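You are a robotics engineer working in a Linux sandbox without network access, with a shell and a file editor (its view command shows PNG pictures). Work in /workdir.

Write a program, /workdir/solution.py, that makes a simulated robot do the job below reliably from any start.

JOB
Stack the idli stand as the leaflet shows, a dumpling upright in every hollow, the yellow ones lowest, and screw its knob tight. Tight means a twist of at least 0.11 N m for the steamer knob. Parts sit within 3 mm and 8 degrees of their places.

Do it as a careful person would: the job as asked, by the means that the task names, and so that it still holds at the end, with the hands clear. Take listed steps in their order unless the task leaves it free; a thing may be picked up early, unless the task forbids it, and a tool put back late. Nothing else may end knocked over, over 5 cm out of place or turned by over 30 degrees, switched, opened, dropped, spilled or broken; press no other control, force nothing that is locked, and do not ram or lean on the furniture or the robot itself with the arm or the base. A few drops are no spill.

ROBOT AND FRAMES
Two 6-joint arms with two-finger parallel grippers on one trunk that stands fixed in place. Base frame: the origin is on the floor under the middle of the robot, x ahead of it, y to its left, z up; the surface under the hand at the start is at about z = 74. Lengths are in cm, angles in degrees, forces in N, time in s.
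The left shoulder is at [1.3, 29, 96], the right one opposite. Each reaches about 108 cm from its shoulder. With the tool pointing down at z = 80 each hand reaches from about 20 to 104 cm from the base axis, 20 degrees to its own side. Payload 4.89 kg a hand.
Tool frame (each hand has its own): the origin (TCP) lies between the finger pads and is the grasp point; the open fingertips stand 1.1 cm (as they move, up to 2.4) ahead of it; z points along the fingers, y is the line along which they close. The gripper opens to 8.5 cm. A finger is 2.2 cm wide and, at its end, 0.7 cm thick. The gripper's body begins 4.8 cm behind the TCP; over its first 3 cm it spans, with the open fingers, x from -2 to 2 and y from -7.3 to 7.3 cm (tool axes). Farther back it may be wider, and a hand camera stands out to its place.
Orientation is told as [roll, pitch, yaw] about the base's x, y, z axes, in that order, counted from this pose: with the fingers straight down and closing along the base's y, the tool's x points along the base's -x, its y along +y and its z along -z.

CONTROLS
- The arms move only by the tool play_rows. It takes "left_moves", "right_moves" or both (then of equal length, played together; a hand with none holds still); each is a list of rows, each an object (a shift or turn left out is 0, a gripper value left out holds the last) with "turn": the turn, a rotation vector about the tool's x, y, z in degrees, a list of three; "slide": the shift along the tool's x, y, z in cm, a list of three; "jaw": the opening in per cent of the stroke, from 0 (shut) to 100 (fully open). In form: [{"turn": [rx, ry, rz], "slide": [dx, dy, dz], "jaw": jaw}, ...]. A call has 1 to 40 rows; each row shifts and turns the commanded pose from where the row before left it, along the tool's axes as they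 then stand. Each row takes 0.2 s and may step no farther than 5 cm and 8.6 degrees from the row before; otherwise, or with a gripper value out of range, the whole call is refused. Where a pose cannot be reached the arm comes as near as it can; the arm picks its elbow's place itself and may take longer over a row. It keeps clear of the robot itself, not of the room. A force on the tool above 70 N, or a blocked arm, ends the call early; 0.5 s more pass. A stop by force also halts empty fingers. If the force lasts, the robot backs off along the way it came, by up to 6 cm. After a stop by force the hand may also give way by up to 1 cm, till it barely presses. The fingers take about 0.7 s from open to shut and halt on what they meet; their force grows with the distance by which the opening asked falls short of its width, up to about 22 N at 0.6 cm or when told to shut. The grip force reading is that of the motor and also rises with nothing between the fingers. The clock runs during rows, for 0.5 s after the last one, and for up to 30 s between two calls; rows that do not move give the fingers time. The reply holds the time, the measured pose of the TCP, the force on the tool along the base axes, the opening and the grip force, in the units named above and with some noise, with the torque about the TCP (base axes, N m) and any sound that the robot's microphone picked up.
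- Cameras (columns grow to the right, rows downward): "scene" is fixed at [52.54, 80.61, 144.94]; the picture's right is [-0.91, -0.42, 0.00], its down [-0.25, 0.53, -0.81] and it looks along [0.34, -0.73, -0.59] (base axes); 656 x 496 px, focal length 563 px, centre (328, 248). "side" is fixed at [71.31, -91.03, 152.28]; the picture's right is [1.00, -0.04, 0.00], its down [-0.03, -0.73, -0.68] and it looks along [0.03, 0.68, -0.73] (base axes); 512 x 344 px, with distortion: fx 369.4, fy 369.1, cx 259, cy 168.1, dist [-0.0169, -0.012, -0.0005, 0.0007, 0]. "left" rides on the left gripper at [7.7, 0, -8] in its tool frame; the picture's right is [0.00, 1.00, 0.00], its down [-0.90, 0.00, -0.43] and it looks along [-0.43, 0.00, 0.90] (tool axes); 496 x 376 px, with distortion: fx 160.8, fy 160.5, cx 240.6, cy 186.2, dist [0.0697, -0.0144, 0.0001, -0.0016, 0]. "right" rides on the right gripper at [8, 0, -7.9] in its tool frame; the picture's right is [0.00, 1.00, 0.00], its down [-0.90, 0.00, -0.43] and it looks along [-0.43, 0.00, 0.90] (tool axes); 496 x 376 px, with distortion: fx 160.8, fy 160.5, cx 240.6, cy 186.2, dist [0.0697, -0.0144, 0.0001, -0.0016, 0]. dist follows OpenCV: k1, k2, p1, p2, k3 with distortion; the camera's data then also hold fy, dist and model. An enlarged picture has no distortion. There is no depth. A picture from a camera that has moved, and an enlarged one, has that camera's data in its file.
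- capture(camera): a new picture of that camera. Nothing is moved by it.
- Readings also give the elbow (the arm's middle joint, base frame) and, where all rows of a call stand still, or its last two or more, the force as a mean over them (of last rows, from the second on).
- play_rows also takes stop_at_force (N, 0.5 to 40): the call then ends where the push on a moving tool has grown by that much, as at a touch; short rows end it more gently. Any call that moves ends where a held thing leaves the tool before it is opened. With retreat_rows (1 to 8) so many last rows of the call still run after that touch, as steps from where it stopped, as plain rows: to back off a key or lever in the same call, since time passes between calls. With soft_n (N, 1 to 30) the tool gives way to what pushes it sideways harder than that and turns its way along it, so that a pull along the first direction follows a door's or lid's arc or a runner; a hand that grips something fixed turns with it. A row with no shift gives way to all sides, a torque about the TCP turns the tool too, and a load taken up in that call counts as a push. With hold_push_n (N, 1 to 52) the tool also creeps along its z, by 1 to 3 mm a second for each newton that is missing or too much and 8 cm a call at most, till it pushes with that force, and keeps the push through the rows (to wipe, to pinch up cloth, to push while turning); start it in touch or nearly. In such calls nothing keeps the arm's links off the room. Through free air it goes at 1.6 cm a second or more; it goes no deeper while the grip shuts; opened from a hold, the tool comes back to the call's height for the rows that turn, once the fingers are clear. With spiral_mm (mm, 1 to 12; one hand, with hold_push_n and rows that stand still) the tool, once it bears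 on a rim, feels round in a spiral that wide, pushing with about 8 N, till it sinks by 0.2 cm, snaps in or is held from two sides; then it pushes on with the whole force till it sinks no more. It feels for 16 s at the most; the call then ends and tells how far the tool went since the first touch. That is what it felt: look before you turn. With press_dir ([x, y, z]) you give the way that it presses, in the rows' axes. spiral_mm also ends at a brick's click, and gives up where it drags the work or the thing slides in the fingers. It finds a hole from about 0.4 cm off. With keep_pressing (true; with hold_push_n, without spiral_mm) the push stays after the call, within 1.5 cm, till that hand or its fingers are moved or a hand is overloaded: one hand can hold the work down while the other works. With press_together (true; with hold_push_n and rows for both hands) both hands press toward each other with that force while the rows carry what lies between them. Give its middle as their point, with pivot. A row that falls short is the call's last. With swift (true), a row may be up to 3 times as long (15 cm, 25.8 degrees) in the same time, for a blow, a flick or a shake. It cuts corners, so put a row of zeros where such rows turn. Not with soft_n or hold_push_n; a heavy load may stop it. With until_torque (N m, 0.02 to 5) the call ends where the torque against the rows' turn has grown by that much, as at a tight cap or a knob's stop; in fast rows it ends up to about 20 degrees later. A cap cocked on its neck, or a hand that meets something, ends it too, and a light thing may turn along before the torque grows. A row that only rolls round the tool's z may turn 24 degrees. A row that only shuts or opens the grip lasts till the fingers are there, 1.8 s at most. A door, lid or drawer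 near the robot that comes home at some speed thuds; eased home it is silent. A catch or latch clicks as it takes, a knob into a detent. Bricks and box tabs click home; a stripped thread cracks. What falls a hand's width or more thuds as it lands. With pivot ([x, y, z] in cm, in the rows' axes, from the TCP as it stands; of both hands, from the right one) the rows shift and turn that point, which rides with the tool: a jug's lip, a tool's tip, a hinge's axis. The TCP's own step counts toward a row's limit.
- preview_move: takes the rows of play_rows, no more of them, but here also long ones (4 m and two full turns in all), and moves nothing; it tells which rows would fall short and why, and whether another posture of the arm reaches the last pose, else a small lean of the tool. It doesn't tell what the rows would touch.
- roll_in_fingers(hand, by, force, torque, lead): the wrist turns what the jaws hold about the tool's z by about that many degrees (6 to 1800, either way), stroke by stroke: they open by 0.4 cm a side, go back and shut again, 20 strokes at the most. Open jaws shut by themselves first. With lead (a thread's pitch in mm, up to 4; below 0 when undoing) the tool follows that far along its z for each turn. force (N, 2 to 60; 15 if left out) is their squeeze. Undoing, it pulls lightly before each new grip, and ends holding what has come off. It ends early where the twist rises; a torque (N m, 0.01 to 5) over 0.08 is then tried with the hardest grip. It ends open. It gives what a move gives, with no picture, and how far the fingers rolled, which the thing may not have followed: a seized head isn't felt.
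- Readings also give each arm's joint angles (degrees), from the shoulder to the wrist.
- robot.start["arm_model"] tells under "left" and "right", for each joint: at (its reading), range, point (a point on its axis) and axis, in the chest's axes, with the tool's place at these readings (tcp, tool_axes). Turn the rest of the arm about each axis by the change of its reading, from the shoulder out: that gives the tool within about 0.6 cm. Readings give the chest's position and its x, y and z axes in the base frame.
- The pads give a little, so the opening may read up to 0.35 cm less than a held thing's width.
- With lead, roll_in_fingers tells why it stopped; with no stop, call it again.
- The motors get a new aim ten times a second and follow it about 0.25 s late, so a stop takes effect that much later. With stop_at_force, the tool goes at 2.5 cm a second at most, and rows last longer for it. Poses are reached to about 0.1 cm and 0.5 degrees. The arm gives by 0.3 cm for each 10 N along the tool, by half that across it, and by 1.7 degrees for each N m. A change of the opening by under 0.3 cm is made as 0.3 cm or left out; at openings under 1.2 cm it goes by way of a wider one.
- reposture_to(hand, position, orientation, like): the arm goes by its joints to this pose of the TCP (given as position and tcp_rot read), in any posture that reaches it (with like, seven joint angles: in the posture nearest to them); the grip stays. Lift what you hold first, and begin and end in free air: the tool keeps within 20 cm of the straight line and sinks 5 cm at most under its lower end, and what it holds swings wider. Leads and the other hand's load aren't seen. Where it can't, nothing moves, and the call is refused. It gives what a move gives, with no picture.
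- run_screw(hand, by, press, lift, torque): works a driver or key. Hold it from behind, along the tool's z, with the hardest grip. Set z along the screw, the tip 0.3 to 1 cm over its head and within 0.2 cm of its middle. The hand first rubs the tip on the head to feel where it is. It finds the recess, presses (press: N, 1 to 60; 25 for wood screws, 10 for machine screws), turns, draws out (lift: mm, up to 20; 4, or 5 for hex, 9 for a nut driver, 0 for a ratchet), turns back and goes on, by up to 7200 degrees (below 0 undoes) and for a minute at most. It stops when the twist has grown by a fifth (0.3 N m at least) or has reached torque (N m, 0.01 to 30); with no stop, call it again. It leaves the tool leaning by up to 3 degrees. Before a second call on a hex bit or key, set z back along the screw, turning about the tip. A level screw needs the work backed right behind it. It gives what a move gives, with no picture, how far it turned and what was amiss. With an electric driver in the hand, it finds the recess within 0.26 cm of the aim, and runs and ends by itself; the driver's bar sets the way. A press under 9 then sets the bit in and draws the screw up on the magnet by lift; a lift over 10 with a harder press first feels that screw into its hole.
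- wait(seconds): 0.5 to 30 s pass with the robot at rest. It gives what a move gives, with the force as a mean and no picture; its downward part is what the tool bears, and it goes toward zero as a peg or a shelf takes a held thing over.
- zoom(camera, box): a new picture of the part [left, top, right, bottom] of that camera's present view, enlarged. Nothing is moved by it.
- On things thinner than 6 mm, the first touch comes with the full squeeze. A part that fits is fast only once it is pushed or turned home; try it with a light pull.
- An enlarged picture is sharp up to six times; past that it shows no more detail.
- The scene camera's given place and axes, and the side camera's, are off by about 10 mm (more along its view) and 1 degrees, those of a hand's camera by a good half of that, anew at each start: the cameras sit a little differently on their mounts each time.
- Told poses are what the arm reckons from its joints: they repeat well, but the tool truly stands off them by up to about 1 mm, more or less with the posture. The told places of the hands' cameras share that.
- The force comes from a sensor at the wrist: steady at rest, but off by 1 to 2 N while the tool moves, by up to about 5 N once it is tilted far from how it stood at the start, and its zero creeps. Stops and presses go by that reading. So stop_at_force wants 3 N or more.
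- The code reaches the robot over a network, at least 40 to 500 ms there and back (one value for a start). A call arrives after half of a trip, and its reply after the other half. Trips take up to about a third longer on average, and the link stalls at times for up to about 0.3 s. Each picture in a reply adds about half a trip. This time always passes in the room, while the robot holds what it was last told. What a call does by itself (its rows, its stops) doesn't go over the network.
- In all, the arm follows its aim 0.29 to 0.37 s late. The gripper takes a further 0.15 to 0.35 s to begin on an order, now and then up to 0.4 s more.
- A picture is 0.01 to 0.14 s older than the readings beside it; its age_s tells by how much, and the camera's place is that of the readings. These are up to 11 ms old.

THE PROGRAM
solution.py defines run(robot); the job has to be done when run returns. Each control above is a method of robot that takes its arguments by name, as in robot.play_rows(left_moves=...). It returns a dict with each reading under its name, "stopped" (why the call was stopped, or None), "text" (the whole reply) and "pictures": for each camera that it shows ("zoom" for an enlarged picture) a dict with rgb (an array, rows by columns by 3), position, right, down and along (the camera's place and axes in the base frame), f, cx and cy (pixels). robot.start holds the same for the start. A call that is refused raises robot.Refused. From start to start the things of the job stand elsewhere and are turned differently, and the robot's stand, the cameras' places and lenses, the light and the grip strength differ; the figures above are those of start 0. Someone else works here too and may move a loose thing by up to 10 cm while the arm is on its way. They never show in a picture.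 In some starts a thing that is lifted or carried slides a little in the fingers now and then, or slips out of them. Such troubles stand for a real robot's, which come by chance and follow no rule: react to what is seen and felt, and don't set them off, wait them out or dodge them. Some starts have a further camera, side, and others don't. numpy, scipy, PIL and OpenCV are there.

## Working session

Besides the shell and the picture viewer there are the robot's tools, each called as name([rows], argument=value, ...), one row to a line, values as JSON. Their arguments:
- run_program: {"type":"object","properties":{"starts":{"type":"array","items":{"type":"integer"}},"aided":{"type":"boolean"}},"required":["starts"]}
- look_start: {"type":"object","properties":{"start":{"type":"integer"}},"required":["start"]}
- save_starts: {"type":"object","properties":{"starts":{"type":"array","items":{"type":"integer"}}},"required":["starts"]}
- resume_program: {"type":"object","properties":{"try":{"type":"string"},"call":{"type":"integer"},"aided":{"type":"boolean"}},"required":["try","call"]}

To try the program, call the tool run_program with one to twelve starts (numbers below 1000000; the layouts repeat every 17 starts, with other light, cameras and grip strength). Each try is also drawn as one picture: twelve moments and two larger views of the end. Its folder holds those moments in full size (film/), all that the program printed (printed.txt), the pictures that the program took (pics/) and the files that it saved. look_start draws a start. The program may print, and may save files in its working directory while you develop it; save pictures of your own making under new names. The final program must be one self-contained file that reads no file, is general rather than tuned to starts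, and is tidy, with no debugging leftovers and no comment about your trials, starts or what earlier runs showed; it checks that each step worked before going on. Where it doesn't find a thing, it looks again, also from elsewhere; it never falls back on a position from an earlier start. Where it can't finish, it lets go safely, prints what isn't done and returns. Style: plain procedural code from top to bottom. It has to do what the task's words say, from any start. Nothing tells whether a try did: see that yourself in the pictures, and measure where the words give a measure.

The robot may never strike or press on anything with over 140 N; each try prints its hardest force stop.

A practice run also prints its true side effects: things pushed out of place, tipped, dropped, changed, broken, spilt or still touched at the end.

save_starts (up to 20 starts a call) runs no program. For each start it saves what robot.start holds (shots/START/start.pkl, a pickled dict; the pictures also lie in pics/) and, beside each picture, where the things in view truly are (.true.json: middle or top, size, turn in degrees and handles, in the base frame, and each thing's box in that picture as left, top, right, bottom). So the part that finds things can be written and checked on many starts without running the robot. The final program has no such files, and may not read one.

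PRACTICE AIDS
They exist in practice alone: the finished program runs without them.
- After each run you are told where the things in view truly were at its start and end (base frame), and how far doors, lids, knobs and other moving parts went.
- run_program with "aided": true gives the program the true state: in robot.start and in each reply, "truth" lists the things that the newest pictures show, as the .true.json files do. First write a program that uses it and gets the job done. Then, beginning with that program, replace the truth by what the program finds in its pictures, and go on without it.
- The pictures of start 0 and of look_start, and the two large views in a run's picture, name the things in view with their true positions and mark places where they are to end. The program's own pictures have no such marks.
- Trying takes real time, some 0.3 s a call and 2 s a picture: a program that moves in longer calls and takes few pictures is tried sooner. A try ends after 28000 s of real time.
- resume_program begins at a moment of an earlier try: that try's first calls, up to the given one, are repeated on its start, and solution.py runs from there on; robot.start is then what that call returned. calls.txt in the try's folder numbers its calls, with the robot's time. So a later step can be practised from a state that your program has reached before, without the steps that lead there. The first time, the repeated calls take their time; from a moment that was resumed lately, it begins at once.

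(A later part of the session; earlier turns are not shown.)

View /tmp/v0.png

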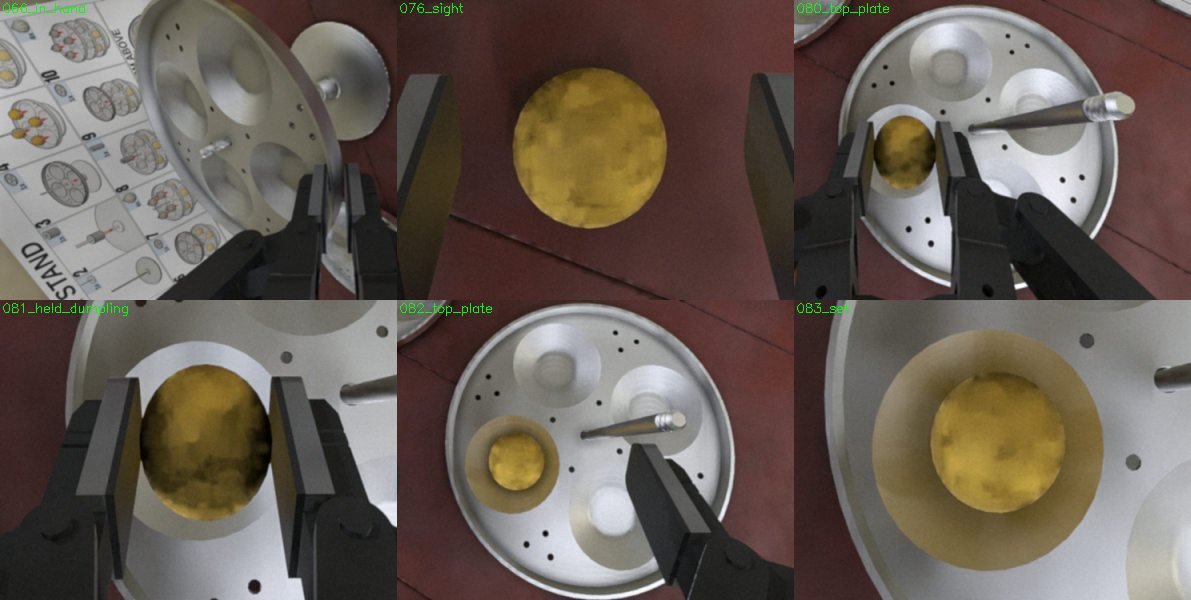

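```bash
cd /workdir; ls; wc -l src/*.py dev/*.py; cat src/00_head.py src/10_geometry.py src/20_motion.py
```

```text
dev
pics
runs
shots
solution.py
src
start0
tools
    60 src/00_head.py
   201 src/10_geometry.py
   102 src/20_motion.py
   115 src/30_camera.py
   174 src/40_plates.py
   208 src/50_survey.py
   130 src/60_shapes.py
   328 src/70_handling.py
   168 src/75_stand.py
   253 src/80_rims.py
    49 src/95_main.py
    43 dev/ba.py
    74 dev/base.py
    38 dev/dbg.py
    39 dev/e1.py
    37 dev/e2.py
    48 dev/e3.py
    24 dev/e4.py
    30 dev/e5.py
     9 dev/full.py
    11 dev/mkcal.py
    22 dev/off.py
    10 dev/ol.py
    13 dev/r1.py
    28 dev/r2.py
    22 dev/r3.py
    10 dev/s1.py
    25 dev/s2.py
     7 dev/show.py
  2278 total
"""Stacks the idli stand: spacers, plates and dumplings in the leaflet's order, then the knob.

Lengths are in cm and angles in degrees. A pose is a 4 x 4 matrix in the base frame.
"""
import itertools

import cv2
import numpy as np
from scipy import ndimage
from scipy.optimize import least_squares
from scipy.spatial.transform import Rotation

HANDS = ("right", "left")
UP = np.array([0.0, 0.0, 1.0])

# The arms.
UPPER_ARM, FOREARM, WRIST_SIDE, WRIST_LINK, TOOL_LENGTH = 42.5, 39.2, 13.4, 10.0, 24.2
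FULL_REACH = 81.2
WRIST_TURN = 168.0
STROKE = 8.5
FINGERS_DOWN = np.diag([-1.0, 1.0, -1.0, 1.0])

# The parts.
FOOT_RADIUS, BOSS_HEIGHT, ROD_RADIUS, TIP_RADIUS, ROD_HEIGHT = 6.6, 1.2, 0.3, 0.18, 15.85
SPACER_RADIUS, BORE_RADIUS = 1.0, 0.35
SPACER_HEIGHT = {"short": 2.0, "long": 4.4}
PLATE_RADIUS, DECK_HEIGHT, DECK_THICKNESS, RIM_HEIGHT = 9.15, 1.5, 0.3, 0.9
HOLLOW_OFFSET, HOLLOW_RADIUS, HOLLOW_DEPTH = 5.2, 3.1, 1.2
STEAM_HOLES = np.array([[r * np.cos(np.radians(a + b)), r * np.sin(np.radians(a + b)), 0.0]
                        for a in (0, 90, 180, 270) for r, b in ((2.4, 0), (6.6, 0), (7.7, 6), (7.7, -6))])
BOARD_HEIGHT, LEAFLET_HEIGHT, LEAFLET_SLOPE = 1.0, 32.0, 0.25
PROFILES = {"round": [[(0, 0), (1.04, 0), (1.55, 0.39), (1.8, 1.09), (1.75, 1.79), (1.4, 2.5), (0.79, 2.91), (0, 3.03)]],
            "pointed": [[(0, 0), (1.1, 0), (1.54, 0.42), (1.74, 1.14), (1.59, 1.95), (0.27, 3.52), (0, 3.69)]],
            "short": [[(0, 0), (1.0, 0), (1.0, 2.0), (0, 2.0)]],
            "long": [[(0, 0), (1.0, 0), (1.0, 4.4), (0, 4.4)]],
            "knob": [[(0, 0), (0.88, 0), (0.88, 1.4), (0, 1.4)],
                     [(0, 0.8), (0.88, 0.8), (1.46, 1.39), (1.46, 2.29), (1.19, 2.63), (0, 2.63)]]}

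# How high above its base each small thing is gripped, how wide it is there, and where that point lies in the tool.
WAIST = {"round": 1.35, "pointed": 1.3, "short": 1.45, "long": 3.3, "knob": 1.85}
WIDTH = {"round": 3.6, "pointed": 3.5, "short": 2.0, "long": 2.0, "knob": 2.9}
GRIP_POINT = {"round": (-0.65, 0, 1.77), "pointed": (-0.65, 0, 1.77), "short": (0, 0, 1.7), "long": (0, 0, 1.4),
              "knob": (0, 0, 1.7)}
RESTING = {"round": (0, 55, 106, 157), "pointed": (0, 101, 130), "short": (0, 90), "long": (0, 90), "knob": (0, 67, 90, 180)}
DUMPLINGS = ("round", "pointed")
SOFT_GRIP = 2.5
TIGHT, LEAD = 0.11, 1.0

# With the tool leaning this far, its camera looks straight down on what the fingers hold.
LEAN = 40.0
PITCHES = np.arange(-45, 66, 5)
RIM_LEAN, RIM_GRIP_HEIGHT = 25.0, 0.3
TRAVEL_HEIGHT = 23.0
CELL = 0.25

S = {}


class Failed(Exception):
    """A step did not work."""


# ---------------------------------------------------------------- geometry

def unit(v):
    return v / np.linalg.norm(v, axis=-1, keepdims=True)


def wrap(angle, period=360.0):
    return (angle + period / 2) % period - period / 2


def heading(angle):
    return np.array([np.cos(np.radians(angle)), np.sin(np.radians(angle)), 0.0])


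def bearing(v):
    return np.degrees(np.arctan2(v[1], v[0]))


def span(a, b):
    """The level distance between two points."""
    return np.hypot(a[0] - b[0], a[1] - b[1])


def frame(place=(0, 0, 0), turn=(0, 0, 0)):
    """The pose at a place, turned by a rotation vector."""
    pose = np.eye(4)
    pose[:3, :3] = Rotation.from_rotvec(np.radians(turn)).as_matrix()
    pose[:3, 3] = place
    return pose


def turn_of(pose):
    return np.degrees(Rotation.from_matrix(pose[:3, :3]).as_rotvec())


def apply(pose, points):
    return np.asarray(points, float) @ pose[:3, :3].T + pose[:3, 3]


def shifted(pose, shift):
    moved = pose.copy()
    moved[:3, 3] += shift
    return moved


def tool_pose(place, roll, pitch, yaw, point=(0, 0, 0)):
    """The pose of a tool that has its given point at a place."""
    pose = np.eye(4)
    pose[:3, :3] = Rotation.from_euler("xyz", [roll, pitch, yaw], degrees=True).as_matrix()
    pose = pose @ FINGERS_DOWN
    pose[:3, 3] = np.asarray(place, float) - pose[:3, :3] @ np.asarray(point, float)
    return pose


def at_height(place, height):
    """The point over a place, so high above the table."""
    return np.array([place[0], place[1], S["table"] + height])


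# ---------------------------------------------------------------- reach and clearance

def posture(hand, pose):
    """How far the arm is stretched, how far its wrist is turned, its bearing and points along its links."""
    side = 1.0 if hand == "right" else -1.0
    shoulder = S["shoulder"][hand]
    wrist = pose[:3, 3] - TOOL_LENGTH * pose[:3, 2]
    way = bearing(wrist - shoulder) - side * np.degrees(np.arcsin(min(1.0, WRIST_SIDE / span(wrist, shoulder))))
    ahead, across = heading(way), heading(way + 90)
    link = unit(np.cross(pose[:3, 2], across))
    bend = wrist - WRIST_LINK * link
    end = bend - side * WRIST_SIDE * across
    stretch = np.linalg.norm(end - shoulder)
    twist = np.degrees(np.arctan2(np.cross(link, pose[:3, 0]) @ pose[:3, 2], -link @ pose[:3, 0]))
    rise = np.arctan2(end[2] - shoulder[2], (end - shoulder) @ ahead) + np.arccos(np.clip(
        (UPPER_ARM ** 2 + stretch ** 2 - FOREARM ** 2) / (2 * UPPER_ARM * stretch), -1, 1))
    elbow = shoulder + UPPER_ARM * (np.cos(rise) * ahead + np.sin(rise) * UP)
    links = np.vstack([np.linspace(pose[:3, 3] - 17 * pose[:3, 2], wrist, 3), np.linspace(wrist, bend, 3),
                       np.linspace(bend, end, 4), np.linspace(end, elbow, 10)])
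    return stretch, twist, way, links


def reachable(hand, pose):
    stretch, twist, _, _ = posture(hand, pose)
    return 25 < stretch < FULL_REACH and abs(twist) < WRIST_TURN


def angles_of(hand, pose):
    """Roll, pitch and yaw of a pose, the yaw counted the way that the wrist has to turn."""
    angles = Rotation.from_matrix((pose @ FINGERS_DOWN)[:3, :3]).as_euler("xyz", degrees=True)
    _, twist, way, _ = posture(hand, pose)
    angles[2] = way + twist + wrap(angles[2] - way - twist)
    return angles


def fingertip(opening):
    """How far the fingertips stand ahead of the TCP."""
    return np.sqrt(5.715 ** 2 - (opening / 2 - 0.55) ** 2) - 3.295


def hand_boxes(opening):
    """Boxes round the fingers, the body and the camera, as ranges along the tool's axes."""
    tip, pad = fingertip(opening), opening / 2
    finger = [((-1.1, 1.1), (pad, pad + 0.7), (tip - 3.8, tip)),
              ((-0.9, 0.9), (pad, pad + 1.3), (tip - 4.6, tip - 0.7)),
              ((-1.8, 1.8), (pad - 0.3, pad + 3.0), (-5.0, tip - 4.0))]
    other = [(x, (-y[1], -y[0]), z) for x, y, z in finger]
    width = 6.5 + 0.1 * opening
    return finger + other + [((-2.0, 2.0), (-width, width), (-10.0, -4.8)), ((-4.0, 4.0), (-4.3, 4.3), (-17.0, -10.0)),
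                             ((-5.8, -3.2), (-1.7, 1.7), (-12.9, -8.4)), ((3.8, 10.3), (-1.7, 1.7), (-13.0, -8.5))]


def hand_points(opening):
    key = ("hand", round(opening, 1))
    if key not in S:
        points = []
        for box in hand_boxes(opening):
            grid = np.stack(np.meshgrid(*[np.linspace(a, b, int((b - a) / 1.1) + 2) for a, b in box]), -1).reshape(-1, 3)
            points.append(grid[((grid == grid.min(0)) | (grid == grid.max(0))).any(1)])
        S[key] = np.vstack(points)
    return S[key]


def outline_of(thing):
    """Upright cylinders round a thing, as (x, y, radius, height)."""
    x, y = thing["at"][:2]
    if thing["kind"] == "plate":
        return [(x, y, PLATE_RADIUS, DECK_HEIGHT + RIM_HEIGHT)]
    if thing["kind"] != "foot":
        return [(x, y, 1.9 if thing["kind"] in DUMPLINGS else 1.5, 5.4)]
    return [(x, y, FOOT_RADIUS, BOSS_HEIGHT), (x, y, SPACER_RADIUS, S["stack"]), (x, y, ROD_RADIUS, ROD_HEIGHT)]


def obstacles(skip):
    """Upright cylinders (x, y, radius, z of the top) round the things on the table and on the stand.

    Skip is a thing, or "rod" for work along the rod, or "hollow" for work in the top plate's hollows.
    """
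    cylinders = [(0.0, 0.0, 0.0, 0.0)] + [part for thing in S["things"] if thing is not skip
                                          for part in outline_of(thing)[:1 if skip == "rod" else None]]
    if S["tiers"]:
        deck = S["tiers"][-1]["deck"]
        cylinders.append((*S["foot"]["at"][:2], PLATE_RADIUS, deck + (-2.5 if skip == "hollow" else RIM_HEIGHT)))
        for index in S["tiers"][-1]["filled"]:
            cylinders += [(*hollow(index)[:2], 1.8, deck + 1.2), (*hollow(index)[:2], 1.0, deck + 2.4)]
    return np.array(cylinders) + [0, 0, 0, S["table"]]


def hollow(index):
    """The middle of the bottom of a hollow of the top plate."""
    tier = S["tiers"][-1]
    return at_height(S["foot"]["at"], tier["deck"] - HOLLOW_DEPTH) + HOLLOW_OFFSET * heading(tier["yaw"] + 45 + 90 * index)


def outside(out, over):
    """The distance from a body, given the distances from its side and its top."""
    return np.where((out > 0) & (over > 0), np.hypot(out, over), np.maximum(out, over))


def leaflet_gap(points):
    if "leaflet" not in S:
        return np.full(len(points), np.inf)
    front, right, left = S["leaflet"]
    height = points[:, 2] - S["table"]
    beside = np.maximum(right - points[:, 1], points[:, 1] - left)
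    return outside(outside(front + LEAFLET_SLOPE * height - points[:, 0], beside), height - LEAFLET_HEIGHT)


def board_gap(points):
    if "board" not in S:
        return np.full(len(points), np.inf)
    pose, half = S["board"]
    local = apply(np.linalg.inv(pose), points)
    return outside((np.abs(local[:, :2]) - half).max(1), local[:, 2])


def gaps(points, skip=None):
    """The distance of each point from the nearest thing."""
    cylinders = obstacles(skip)
    out = np.hypot(points[:, None, 0] - cylinders[:, 0], points[:, None, 1] - cylinders[:, 1]) - cylinders[:, 2]
    return np.minimum(outside(out, points[:, None, 2] - cylinders[:, 3]).min(1), leaflet_gap(points))


def clearance(hand, pose, opening, skip=None):
    """How near the hand and the arm come to the things on the table. The fingertips may come near the table."""
    local, links = hand_points(opening), posture(hand, pose)[3]
    points = apply(pose, local)
    ground = np.minimum(points[:, 2] - S["table"], board_gap(points)) + np.where(local[:, 2] > -1.5, 0.6, -0.2)
    return min(gaps(points, skip).min(), ground.min(), gaps(links, skip).min() - 6.5, links[:, 2].min() - S["table"] - 7.5)


def apart(hand, pose, other_pose):
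    """How near an arm comes to the other one."""
    mine, other = (np.vstack([posture(h, p)[3], apply(p, [(0, 0, -2), (0, 0, -9), (5, 0, -10)])])
                   for h, p in ((hand, pose), (other_hand(hand), other_pose)))
    return np.linalg.norm(mine[:, None] - other, axis=2).min() - 13.0


def other_hand(hand):
    return HANDS[1 - HANDS.index(hand)]


# ---------------------------------------------------------------- motion

def reading(hand, name):
    return np.array(S["reply"][hand + "_" + name], float)


def pose_of(hand):
    return tool_pose(reading(hand, "position"), *reading(hand, "tcp_rot"))


def opening_of(hand):
    return float(reading(hand, "opening"))


def note(hand, reply):
    """Keeps a reply, and the commanded pose in step with where the hand is. True if the call was stopped."""
    S["reply"] = reply
    off = np.linalg.inv(S["aim"][hand]) @ pose_of(hand)
    if reply["stopped"] or np.linalg.norm(off[:3, 3]) > 0.6 or np.linalg.norm(turn_of(off)) > 1.5:
        S["aim"][hand] = pose_of(hand)
    return bool(reply["stopped"])


def follow(hand, poses, step=4.5, opening=None, **options):
    """Moves the tool through poses, in rows of at most the given step. True if it was stopped on the way."""
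    rows, last = [], S["aim"][hand]
    for pose in poses:
        change = np.linalg.inv(last) @ pose
        turn = turn_of(change)
        count = int(max(np.linalg.norm(change[:3, 3]) / step, np.linalg.norm(turn) / 8.3)) + 1
        for i in range(count):
            slide = frame(turn=-turn * i / count)[:3, :3] @ change[:3, 3] / count
            rows.append({"slide": slide.tolist(), "turn": (turn / count).tolist()})
        last = pose
    if opening is not None:
        rows[0]["jaw"] = 100 * opening / STROKE
    if not options:
        rows.append({})
    for first in range(0, len(rows), 40):
        for row in rows[first:first + 40]:
            S["aim"][hand] = S["aim"][hand] @ frame(row.get("slide", (0, 0, 0)), row.get("turn", (0, 0, 0)))
        if note(hand, S["robot"].play_rows(**{hand + "_moves": rows[first:first + 40]}, **options)):
            return True
    return False


def move(hand, poses, step=4.5, opening=None):
    """A move through free air."""
    if follow(hand, poses, step, opening):
        raise Failed("the %s hand was %s" % (hand, S["reply"]["stopped"]))


def set_jaw(hand, opening):
    note(hand, S["robot"].play_rows(**{hand + "_moves": [{"jaw": 100 * opening / STROKE}, {}]}))


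def raised(pose):
    """A pose brought up to where the hand passes over everything."""
    return shifted(pose, UP * max(0.0, S["table"] + TRAVEL_HEIGHT - pose[2, 3]))


def drawn_in(hand, pose):
    """A pose drawn toward the shoulder till it is in reach and clear of the leaflet."""
    for _ in range(80):
        stretch, _, _, links = posture(hand, pose)
        points = apply(pose, np.vstack([hand_points(STROKE), S["load"][hand]]))
        gap = min(leaflet_gap(links).min() - 7.0, leaflet_gap(points).min() - 1.0)
        if stretch < FULL_REACH and gap > 0:
            break
        pose = shifted(pose, 0.5 * heading(bearing(S["shoulder"][hand] - pose[:3, 3])))
    return pose


def glide(hand, start, goal, step=4.0):
    """Poses from one pose to another that turn the wrist the way it can go and stay in reach."""
    first, last = angles_of(hand, start), angles_of(hand, goal)
    count = int(max(np.linalg.norm(goal[:3, 3] - start[:3, 3]) / step, np.linalg.norm(last - first) / (1.9 * step))) + 1
    return [drawn_in(hand, tool_pose(start[:3, 3] + (goal[:3, 3] - start[:3, 3]) * i / count,
                                     *(first + (last - first) * i / count))) for i in range(1, count)] + [goal]


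def route(hand, goal, step=4.0):
    """Poses that lead up, across and down to a goal."""
    start = S["aim"][hand]
    stops = [start, drawn_in(hand, raised(start)), drawn_in(hand, raised(goal)), goal]
    return [pose for a, b in zip(stops, stops[1:]) if not np.allclose(a, b) for pose in glide(hand, a, b, step)] or [goal]


def park(hand):
    """Takes a hand out of the other's way."""
    place = at_height(S["shoulder"][hand] + [42, 12 if hand == "left" else -12, 0], TRAVEL_HEIGHT + 5)
    if span(place, S["aim"][hand][:3, 3]) > 1:
        move(hand, route(hand, tool_pose(place, 0, 0, np.clip(angles_of(hand, S["aim"][hand])[2], -120, 120))))


def travel(hand, goal, step=4.0, opening=None, beside=False):
    """Goes to a pose over the things. The other hand makes room, unless this one is to work beside it."""
    if not beside:
        park(other_hand(hand))
    move(hand, route(hand, goal, step), step + 0.5, opening)
```

```bash
cd /workdir; cat src/30_camera.py src/40_plates.py src/50_survey.py
```

```text
# ---------------------------------------------------------------- cameras

def told_camera(picture):
    pose = np.eye(4)
    pose[:3, :3] = np.column_stack([picture["right"], picture["down"], picture["along"]])
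    pose[:3, 3] = picture["position"]
    return pose


def mount_of(hand):
    """The pose of a hand's camera in the tool frame."""
    return S["mount"][hand] @ S["mount_error"][hand]


def project(view, points):
    local = apply(np.linalg.inv(view["camera"]), points)
    return view["f"] * local[..., :2] / np.maximum(local[..., 2:], 0.1) + view["centre"]


def rays(view, pixels):
    flat = (np.asarray(pixels, float) - view["centre"]) / view["f"]
    return unit(np.concatenate([flat, np.ones_like(flat[..., :1])], -1) @ view["camera"][:3, :3].T)


def onto_plane(view, pixels, point, normal=UP):
    """Where the lines of sight through pixels meet a plane."""
    eye, ways = view["camera"][:3, 3], rays(view, pixels)
    return eye + ways * (((point - eye) @ normal) / (ways @ normal))[..., None]


def sample(image, pixels):
    pixels = pixels.astype(np.float32)
    return cv2.remap(image, pixels[..., 0], pixels[..., 1], cv2.INTER_LINEAR, borderMode=cv2.BORDER_REPLICATE)


def look(hand, point, radius):
    """An enlarged picture of what lies within a radius of a point."""
    lens = S["robot"].start["pictures"][hand]
    height, width = lens["rgb"].shape[:2]
    local = apply(np.linalg.inv(pose_of(hand) @ mount_of(hand)), point)
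    ball = local + radius * unit(np.array([d for d in itertools.product((-1.0, 0.0, 1.0), repeat=3) if any(d)]))
    flat = ball[:, :2] / np.maximum(ball[:, 2:], 0.1)
    pixels = flat * lens["f"] + [lens["cx"], lens["cy"]]
    size = np.array([width, height])
    half = size / 2 * np.clip((np.ptp(pixels, axis=0) / size).max(), 1 / 6, 0.9)
    middle = np.clip((pixels.min(0) + pixels.max(0)) / 2, half, size - half)
    box = [int(round(v)) for v in np.concatenate([middle - half, middle + half])]
    picture = S["robot"].zoom(camera=hand, box=box)["pictures"]["zoom"]
    told = told_camera(picture)
    return corrected({"hand": hand, "raw": picture["rgb"], "told": told, "tool": told @ np.linalg.inv(S["mount"][hand]),
                      "f": np.array([picture["f"], picture.get("fy", picture["f"])]),
                      "centre": np.array([picture["cx"], picture["cy"]]), "opening": opening_of(hand)})


def corrected(view):
    """A view with what is known by now of its camera's mount and colour cast."""
    view = dict(view, camera=view["told"] @ S["mount_error"][view["hand"]],
                rgb=(view["raw"] / S["white"][view["hand"]]).astype(np.float32))
    return dict(view, free=free_of_hand(view))


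def free_of_hand(view):
    """A mask of the pixels that the hand's own fingers leave free."""
    free = np.ones(view["rgb"].shape[:2], np.uint8)
    for box in hand_boxes(view["opening"])[:7]:
        corners = apply(view["tool"], list(itertools.product(*box)))
        cv2.fillConvexPoly(free, cv2.convexHull(np.clip(project(view, corners), -9000, 9000).astype(np.int32)), 0)
    return free


def in_sight(hand, pose, point, radius):
    """Whether the camera of a hand at a pose shows all round a point, clear of the fingers."""
    x, y, z = apply(np.linalg.inv(pose @ mount_of(hand)), point)
    return z > 0 and abs(x) + 1.6 * radius < 1.25 * z and -1.0 * z < y - 1.4 * radius and y + radius < 0.33 * z


def viewpoint(hand, point, eye, radius, pitches=(LEAN, 20, 0), yaws=None, other_poses=()):
    """A pose that puts a hand's camera at or near the eye's place and shows a point, or None."""
    _, pitch_now, yaw_now = angles_of(hand, S["aim"][hand])
    choices = []
    for pitch in pitches:
        for yaw in yaw_now + np.arange(-180, 180, 20) if yaws is None else yaws:
            wanted = tool_pose(eye, 0, pitch, yaw, mount_of(hand)[:3, 3])
            pose = drawn_in(hand, wanted)
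            if reachable(hand, pose) and in_sight(hand, pose, point, radius):
                room = min([12.0] + [apart(hand, pose, other) for other in other_poses])
                cost = abs(angles_of(hand, pose)[2] - yaw_now) + abs(pitch - pitch_now) - 30 * room
                choices += [(cost + 30 * span(pose[:3, 3], wanted[:3, 3]), pose)] if room > 1 else []
    for _, pose in sorted(choices, key=lambda choice: choice[0]):
        if all(clearance(hand, step, STROKE) > 1.5 for step in (pose, drawn_in(hand, raised(pose)))):
            return pose
    return None


def go_and_see(hand, point, eye, radius, **options):
    """Takes a picture of a point from the eye's place or near it. None if the hand cannot get there."""
    pose = viewpoint(hand, point, eye, radius, **options)
    if pose is None:
        return None
    travel(hand, pose, opening=STROKE)
    return look(hand, point, radius)


def set_up(robot):
    start = robot.start
    S.clear()
    S.update(robot=robot, reply=start, table=74.0, things=[], tiers=[], stack=BOSS_HEIGHT,
             shoulder={}, aim={}, mount={}, mount_error={}, white={}, load={}, held={})
    for hand in HANDS:
        S["shoulder"][hand] = np.add(start["chest position"], start["arm_model"][hand]["point"][0])
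        S["aim"][hand] = pose_of(hand)
        S["mount"][hand] = np.linalg.inv(pose_of(hand)) @ told_camera(start["pictures"][hand])
        S["mount_error"][hand], S["white"][hand], S["load"][hand] = np.eye(4), np.ones(3), np.zeros((0, 3))


# ---------------------------------------------------------------- plates, and the cameras' true mounts

def disc(radius):
    return cv2.getStructuringElement(cv2.MORPH_ELLIPSE, (2 * int(radius) + 1,) * 2)


def flatten(view, pose, radius, cell):
    """The picture as it lies on a pose's x-y plane, where it is valid, and the cells' places in that plane."""
    ticks = np.arange(-radius, radius + cell / 2, cell)
    grid = np.stack(np.meshgrid(ticks, ticks, [0.0]), -1)[:, :, 0]
    pixels = project(view, apply(pose, grid))
    return sample(view["rgb"], pixels), usable(view, pixels), grid


def usable(view, pixels):
    inside = ((pixels > 1) & (pixels < np.array(view["free"].shape[::-1]) - 2)).all(-1)
    return inside & (sample(view["free"], pixels) > 0)


def dark_spots(view, pose, radius):
    """Small dark spots on a bright plane, as places in that plane."""
    rgb, valid, grid = flatten(view, pose, radius, 0.05)
    light = cv2.GaussianBlur(rgb[..., 1], (0, 0), 1.0)
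    around = cv2.morphologyEx(light, cv2.MORPH_CLOSE, disc(7))
    depth = (around - light) / (around + 10)
    count, labels, stats, _ = cv2.connectedComponentsWithStats(((depth > 0.25) & valid).astype(np.uint8))
    sizes = stats[:, 2:4]
    good = [i for i in range(1, count) if 3 <= sizes[i].min() and sizes[i].max() <= min(12, 1.7 * sizes[i].min())]
    middles = np.array(ndimage.center_of_mass(depth - 0.2, labels, good)).reshape(-1, 2)
    return grid[0, 0] + 0.05 * np.column_stack([middles[:, ::-1], np.zeros(len(middles))])


def match_holes(view, guess, reach, turns=range(0, 90, 2)):
    """Pairs a plate's steam holes with dark spots: the plate's pose in the guessed plane, the holes, their pixels."""
    spots = dark_spots(view, guess, PLATE_RADIUS + reach)
    best, pose = 0.0, np.eye(4)
    for turn in turns:
        shifts = (spots[:, None] - apply(frame(turn=turn * UP), STEAM_HOLES)).reshape(-1, 3)
        shifts = shifts[np.linalg.norm(shifts, axis=1) < reach]
        votes = np.exp(-((shifts[:, None] - shifts) ** 2).sum(-1) / 0.3 ** 2).sum(1)
        if len(votes) and votes.max() > best:
            best, pose = votes.max(), frame(shifts[votes.argmax()], turn * UP)
    if best < 3:
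        return None
    apart = np.linalg.norm(apply(pose, STEAM_HOLES)[:, None] - spots, axis=2)
    found = apart.min(1) < 0.5
    if found.sum() < 7:
        return None
    return guess @ pose, STEAM_HOLES[found], project(view, apply(guess, spots[apart.argmin(1)][found]))


def misses(view, points, pixels):
    """By how many cm points miss the lines of sight through their pixels."""
    depth = apply(np.linalg.inv(view["camera"]), points)[:, 2:]
    return ((project(view, points) - pixels) * depth / view["f"]).ravel()


def plate_pose(view, guess, reach, level=True, turns=range(0, 90, 2)):
    """The pose of a plate's deck from its steam holes, or None."""
    for _ in range(2):
        match = match_holes(view, guess, reach, turns)
        if match is None:
            return None
        pose, holes, pixels = match
        stiff = np.array([0, 0, 0.01, 1, 1, 0]) if level else np.full(6, 0.001)
        fit = least_squares(lambda q: np.append(misses(view, apply(pose @ frame(q[:3], q[3:]), holes), pixels), stiff * q),
                            np.zeros(6), loss="cauchy", f_scale=0.04)
        guess, reach, turns = pose @ frame(fit.x[:3], fit.x[3:]), 0.5, [0]
    return guess if (np.abs(fit.fun[:-6]).reshape(-1, 2).max(1) < 0.08).sum() >= 7 else None


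def pair_views(views, error, place):
    """Each picture of one plate with the holes that it shows, and that plate's rough pose."""
    pairs, plate = [], None
    for view in views:
        match = match_holes(dict(view, camera=view["told"] @ error), frame(place), 3.0)
        if match is not None:
            plate = match[0] if plate is None else plate
            quarter = 90 * round(bearing((np.linalg.inv(plate) @ match[0])[:3, 0]) / 90)
            pairs.append((view, apply(frame(turn=quarter * UP), match[1]), match[2]))
    return pairs, plate


def fit_mount(views, place):
    """The error of a camera's mount, and the pose of a plate, from several pictures of that plate. Or None."""
    error = max((frame(along * UP) for along in (0.0, -1.5, 1.5)),
                key=lambda tried: sum(len(holes) for _, holes, _ in pair_views(views, tried, place)[0]))
    for _ in range(2):
        pairs, plate = pair_views(views, error, place)
        if len(pairs) < 4:
            return None

        def errors(q):
            return np.concatenate([0.01 * q[:6]] + [
                misses(dict(view, camera=view["told"] @ frame(q[:3], q[3:6])),
                       apply(plate @ frame(q[6:9], q[9] * UP), holes), pixels) for view, holes, pixels in pairs])

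        fit = least_squares(errors, np.zeros(10), loss="soft_l1", f_scale=0.04)
        error, plate = frame(fit.x[:3], fit.x[3:6]), plate @ frame(fit.x[6:9], fit.x[9] * UP)
        place = plate[:3, 3]
    return (error, plate) if np.percentile(np.abs(fit.fun), 90) < 0.12 else None


def white_of(colours):
    """The colour cast of the pale ones among some pixels."""
    colours = np.reshape(colours, (-1, 3)).astype(float)
    low, high = colours.min(1), colours.max(1)
    pale = colours[(low > 80) & (high < 245) & (high < 1.4 * low)]
    return np.median(pale / pale[:, 1:2], axis=0) if len(pale) > 100 else np.ones(3)


def calibrate(hand, place):
    """Finds how a hand's camera truly sits, and its colour cast, from pictures of a plate all round. True if it did."""
    way = bearing(place - S["shoulder"][hand]) + (9 if hand == "left" else -9)
    views = []
    for turn, pitch in ((140, 45), (70, 10), (0, -15), (0, 10), (-70, 10), (-140, 45)):
        along = (tool_pose(place, 0, pitch + 8, way + turn) @ mount_of(hand))[:3, 2]
        eye = place - along * max(34, (TRAVEL_HEIGHT + 11) / -along[2])
        views.append(go_and_see(hand, place, eye, PLATE_RADIUS + 1.5, pitches=[pitch], yaws=[way + turn]))
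    views = [view for view in views if view is not None]
    found = fit_mount(views, place)
    if found is None:
        return False
    S["mount_error"][hand], plate = found
    S["white"][hand] *= white_of([flatten(corrected(view), plate, 5.5, 0.25)[0] for view in views])
    S.setdefault("decks", []).append(plate[2, 3])
    return True


def deck_edges():
    """Points on the edges of a plate's hollows and steam holes, and the ways across those edges."""
    circles = [(HOLLOW_OFFSET * heading(a), HOLLOW_RADIUS, 6) for a in range(45, 360, 90)] + [(h, 0.18, 60) for h in STEAM_HOLES]
    ways = [(middle, radius, heading(a)) for middle, radius, step in circles for a in range(0, 360, step)]
    return np.array([middle + radius * way for middle, radius, way in ways]), np.array([way for _, _, way in ways])


def edge_strength(view, slopes, pose, points, ways):
    """How clearly a picture has an edge across each way at points of a pose, from -1 to 1; and the pixels."""
    pixels = project(view, apply(pose, points))
    along = unit(project(view, apply(pose, points + 0.02 * np.cross(UP, ways))) - pixels)
    slope = sample(slopes, pixels.reshape(len(pixels), -1, 2)).reshape(pixels.shape)
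    across, beside = along[..., 0] * slope[..., 1] - along[..., 1] * slope[..., 0], (along * slope).sum(-1)
    valid = usable(view, pixels.reshape(len(pixels), -1, 2)).reshape(pixels.shape[:-1])
    return valid * (across ** 2 - beside ** 2) / (across ** 2 + beside ** 2 + 0.12 ** 2), pixels, along


def track_plate(view, guesses, stiff=0.0):
    """The pose of a plate's deck from the edges on it, starting at the best of some guesses, and a score up to 1."""
    points, ways = deck_edges()
    light = np.sqrt(view["rgb"][..., 1] + 5)
    coarse, fine = (np.dstack(np.gradient(cv2.GaussianBlur(light, (0, 0), blur))[::-1]) for blur in (2.0, 0.9))
    scores = [edge_strength(view, 2 * coarse, guess, points[:240], ways[:240])[0].mean() for guess in guesses]
    results = []
    for index in np.argsort(scores)[::-1][:3]:
        pose = guesses[index]
        for reach, count in ((0.45, 240), (0.25, 240), (0.12, None), (0.06, None)):
            offsets = np.linspace(-reach, reach, 25)[:, None]
            strength, pixels, along = edge_strength(view, fine, pose, points[:count, None] + offsets * ways[:count, None], ways[:count, None])
            best = (np.arange(len(pixels)), (strength - 0.1 * (offsets.T / reach) ** 2).argmax(1))
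            good = strength[best] > 0.25
            if good.sum() < 30:
                break
            pixels, along, chosen = pixels[best][good], along[best][good], points[:count][good]

            def errors(q):
                missed = misses(view, apply(pose @ frame(q[:3], q[3:]), chosen), pixels).reshape(-1, 2)
                return np.concatenate([missed[:, 0] * along[:, 1] - missed[:, 1] * along[:, 0], 0.01 * q, stiff * q[3:5]])

            q = least_squares(errors, np.zeros(6), loss="cauchy", f_scale=reach / 4, max_nfev=15).x
            pose = pose @ frame(q[:3], q[3:])
        results.append((pose, float(edge_strength(view, fine, pose, points[:240], ways[:240])[0].mean())))
    return max(results, key=lambda result: result[1])


# ---------------------------------------------------------------- finding the things

def hues(rgb):
    """Masks of the table's red, the board's green, the yellow dough and all that has no colour."""
    smooth = cv2.GaussianBlur(rgb, (0, 0), 0.8) + 2
    red, warm = np.log(smooth[..., 0] / smooth[..., 1]), np.log(smooth[..., 1] / smooth[..., 2])
    return {"red": (red > 0.2) & (warm < 0.55 * red), "green": red < -0.14,
            "yellow": (warm > 0.5) & (red > -0.05) & (red < 0.42), "grey": (red > -0.12) & (red < 0.15) & (warm < 0.26)}


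def chart(views, height):
    """The table at a height, put together from the views that look most steeply down: colours, seen cells, places."""
    grid = np.stack(np.meshgrid(np.arange(40, 130, CELL), np.arange(-90, 75, CELL), [S["table"] + height]), -1)[:, :, 0]
    rgb, nearest = np.zeros(grid.shape, np.float32), np.full(grid.shape[:2], np.inf)
    for view in views:
        pixels = project(view, grid)
        away = np.linalg.norm(grid - view["camera"][:3, 3], axis=-1)
        better = usable(view, pixels) & (away < nearest)
        rgb[better], nearest[better] = sample(view["rgb"], pixels)[better], away[better]
    return rgb, np.isfinite(nearest), grid


def charted(mask, points):
    """What a chart's mask holds at places."""
    cells = (np.asarray(points)[..., 1::-1] - [-90, 40]) / CELL
    return ndimage.map_coordinates(mask.astype(np.uint8), np.moveaxis(cells, -1, 0), order=0) > 0


def hull_of(mask):
    """The convex hull of a mask's broad parts."""
    broad = cv2.morphologyEx(mask.astype(np.uint8), cv2.MORPH_OPEN, disc(2.5 / CELL))
    hull = np.zeros_like(broad)
    if broad.any():
        cv2.fillConvexPoly(hull, cv2.convexHull(cv2.findNonZero(broad)), 1)
    return hull > 0


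def filled(mask, largest):
    """A mask with its holes filled, up to so many cells in size."""
    labels, _ = ndimage.label(~mask)
    return mask | (np.bincount(labels.ravel()) <= largest)[labels]


def discs_in(mask, cell, smallest):
    """The largest discs that fit into a mask without much overlap, as (row, column, radius)."""
    room = cv2.distanceTransform(np.pad(mask, 1).astype(np.uint8), cv2.DIST_L2, 0)[1:-1, 1:-1] * cell
    peaks = np.argwhere((room >= smallest) & (room == cv2.dilate(room, disc(0.6 * smallest / cell))))
    discs = []
    for row, column in sorted(peaks, key=lambda peak: -room[tuple(peak)]):
        if all(np.hypot(row - r, column - c) * cell > radius + 0.3 * room[row, column] for r, c, radius in discs):
            discs.append((row, column, room[row, column]))
    return discs


def find_furniture(views):
    """Notes how far the table reaches and where the leaflet stands."""
    rgb, seen, grid = chart(views, 0.0)
    hue = hues(rgb)
    S["top"] = hull_of(hue["red"] & seen)
    rest = filled(hue["grey"] & seen, 12 / CELL ** 2) & S["top"]
    for thing in large_things(views):
        rest &= np.linalg.norm(grid[..., :2] - thing["at"][:2], axis=-1) > outline_of(thing)[0][2] + 1.2
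    labels, count = ndimage.label(cv2.morphologyEx(rest.astype(np.uint8), cv2.MORPH_OPEN, disc(2.5 / CELL)))
    if count:
        card = grid[labels == 1 + np.bincount(labels.ravel())[1:].argmax()]
        edge = card[card[:, 0] < card[:, 0].min() + 5]
        S["leaflet"] = (edge[:, 0].min(), edge[:, 1].min(), edge[:, 1].max())


def large_things(views):
    """The plates and the foot that views show whole."""
    rgb, seen, grid = chart(views, 1.2)
    steel = filled(hues(rgb)["grey"] & seen, 12 / CELL ** 2)
    things = []
    for row, column, radius in discs_in(steel, CELL, 5.5):
        place = grid[row, column]
        ring = place + (radius + 1.3) * np.array([heading(a) for a in range(0, 360, 5)])
        bare = charted(hues(rgb)["red"] | hues(rgb)["green"], ring).mean()
        if bare > 0.45 and charted(seen, ring).mean() > 0.9 and radius < 10.5:
            things.append({"kind": "plate" if radius > 7.8 else "foot", "at": place})
    return things


def small_things(view):
    """The dumplings, spacers and knob that a view shows whole."""
    middle = onto_plane(view, np.array(view["free"].shape[::-1]) / 2, at_height((0, 0), 1.7))
    rgb, valid, grid = flatten(view, frame(middle), 34, 0.1)
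    grid, hue, eye = grid + middle, hues(rgb), view["camera"][:3, 3]
    behind = eye + (grid - eye) * (eye[2] - S["table"]) / (eye[2] - middle[2])
    light = cv2.GaussianBlur(rgb[..., 1], (0, 0), 0.8)
    if not (hue["red"] & valid).any():
        return []
    light /= np.median(rgb[hue["red"] & valid][:, 0])
    grey = filled(hue["grey"] & valid, 120) & charted(S["top"], behind)
    things = []
    for colour, mask in (("yellow", filled(hue["yellow"] & valid, 120)), ("grey", grey)):
        for row, column, radius in discs_in(mask, 0.1, 0.55 if colour == "grey" else 1.1):
            if radius > 2.3 or not 30 < min(row, column) <= max(row, column) < len(grid) - 31:
                continue
            near = np.s_[row - 30:row + 31, column - 30:column + 31]
            out = np.linalg.norm(grid[near] - grid[row, column], axis=-1)
            ring = (out > radius + 0.5) & (out < radius + 1.0)
            if not valid[near][out < radius + 1.0].all() or mask[near][ring].mean() > 0.35:
                continue
            shade = np.median(light[near][out < 0.9 * radius])
            bore = light[near][out < 0.45].min() / np.median(light[near][(out > 0.5) & (out < 0.85)])
            kind = ("round" if colour == "yellow" else "spacer" if radius < 1.4 and bore < 0.5
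                    else "knob" if shade < 1.05 and 0.9 < radius < 1.6 else "pointed" if radius > 1.3 else "stray")
            if not behind_stand(eye, grid[row, column], 0.5):
                things.append({"kind": kind, "at": grid[row, column]})
    return things


def behind_stand(eye, point, margin):
    """Whether the stand, as it is stacked by now, comes within a margin of the line of sight to a point."""
    if "foot" not in S:
        return False
    line = np.linspace(point, eye, 80)
    out, height = np.hypot(*(line - S["foot"]["at"])[:, :2].T) - margin, line[:, 2] - S["table"]
    plates = S["tiers"][-1]["deck"] + RIM_HEIGHT if S["tiers"] else 0.0
    return bool((((out < SPACER_RADIUS) & (height < ROD_HEIGHT + 2)) | ((out < PLATE_RADIUS) & (height < plates))).any())


def note_board(views):
    rgb, seen, grid = chart(views, BOARD_HEIGHT)
    S["green"] = np.where(seen, hues(rgb)["green"] & S["top"], S.get("green", False))
    cells = grid[hull_of(cv2.morphologyEx(S["green"].astype(np.uint8), cv2.MORPH_CLOSE, disc(2 / CELL)))]
    if len(cells):
        middle, size, turn = cv2.minAreaRect(cells[:, :2].astype(np.float32))
        S["board"] = (frame(at_height(middle, BOARD_HEIGHT), turn * UP), np.array(size) / 2 + 0.9)


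def note_things(found, gone):
    """Takes found things into the list. Listed things that were not found again are dropped where gone says so."""
    kept = []
    for thing in found:
        twins = [old for old in S["things"] if old["kind"] == thing["kind"] and span(old["at"], thing["at"]) < 2.6]
        if not twins:
            S["things"].append(thing)
        twin = min(twins, key=lambda old: span(old["at"], thing["at"]), default=thing)
        if not any(twin is other for other in kept):
            twin["at"] = thing["at"]
            kept.append(twin)
    S["things"] = [old for old in S["things"]
                   if old["kind"] == "foot" or any(old is other for other in kept) or not gone(old)]


def loose_plates(views):
    return [thing for thing in large_things(views)
            if thing["kind"] == "plate" and not (S["tiers"] and span(thing["at"], S["foot"]["at"]) < 8)]


def survey_views(shift=(0, 0)):
    """Pictures of the whole table, from above everything that stands on it."""
    views = []
    for hand, spots in (("left", ((70, 14), (70, 40), (98, 40), (98, 14))),
                        ("right", ((70, -12), (70, -36), (70, -60), (98, -60), (98, -36), (98, -12)))):
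        for x, y in np.add(spots, shift):
            eye = at_height((x - (20 if x < 84 else 8), y), LEAFLET_HEIGHT + 14)
            views.append(go_and_see(hand, at_height((x, y), 2), eye, 19, pitches=(0, 20, 40)))
    return [view for view in views if view is not None]


def take_stock(views):
    """Lists the things anew from pictures of the whole table."""
    find_furniture(views)
    note_board(views)
    found = [(span(view["camera"][:3, 3], thing["at"]), thing) for view in views for thing in small_things(view)]
    note_things(loose_plates(views) + [thing for _, thing in sorted(found, key=lambda pair: pair[0])], lambda old: True)


def scan(hand, place, radius=16):
    """Looks at the table round a place from above, and brings the list of things up to date there."""
    place = at_height(place, 1.7)
    lean = heading(bearing(place - S["foot"]["at"])) * (10 if S["tiers"] and span(place, S["foot"]["at"]) < 16 else 0)
    view = go_and_see(hand, place, at_height(place + lean - [4, 0, 0], 2.2 * radius + 2), radius, pitches=(20, 0, 40))
    if view is None:
        raise Failed("the %s hand cannot look at %s" % (hand, np.round(place)))
    note_board([view])
    note_things(loose_plates([view]) + small_things(view),
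                lambda old: span(old["at"], place) < (radius - 12 if old["kind"] == "plate" else radius - 4))
    return view


def get_bearings():
    """Surveys the table, calibrates both hand cameras on a plate and lists the things."""
    done = set()
    for shift in ((0, 0), (-5, 8), (4, -8)):
        views = survey_views(shift)
        for hand in set(HANDS) - done:
            S["white"][hand] = white_of(np.vstack([view["raw"] for view in views if view["hand"] == hand]))
        views = [corrected(view) for view in views]
        find_furniture(views)
        plates = sorted(loose_plates(views), key=lambda plate: np.linalg.norm(plate["at"][:2]))
        for hand in HANDS:
            if hand not in done and plates and calibrate(hand, at_height(plates[0]["at"], DECK_HEIGHT)):
                done.add(hand)
        views = [corrected(view) for view in views]
        feet = [thing for thing in large_things(views) if thing["kind"] == "foot"]
        if len(done) == 2 and feet:
            S["table"] = np.mean(S["decks"]) - DECK_HEIGHT
            S["foot"] = feet[0]
            S["things"] = [S["foot"]]
            take_stock(views)
            return
    raise Failed("the foot or the plates were not found")
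```

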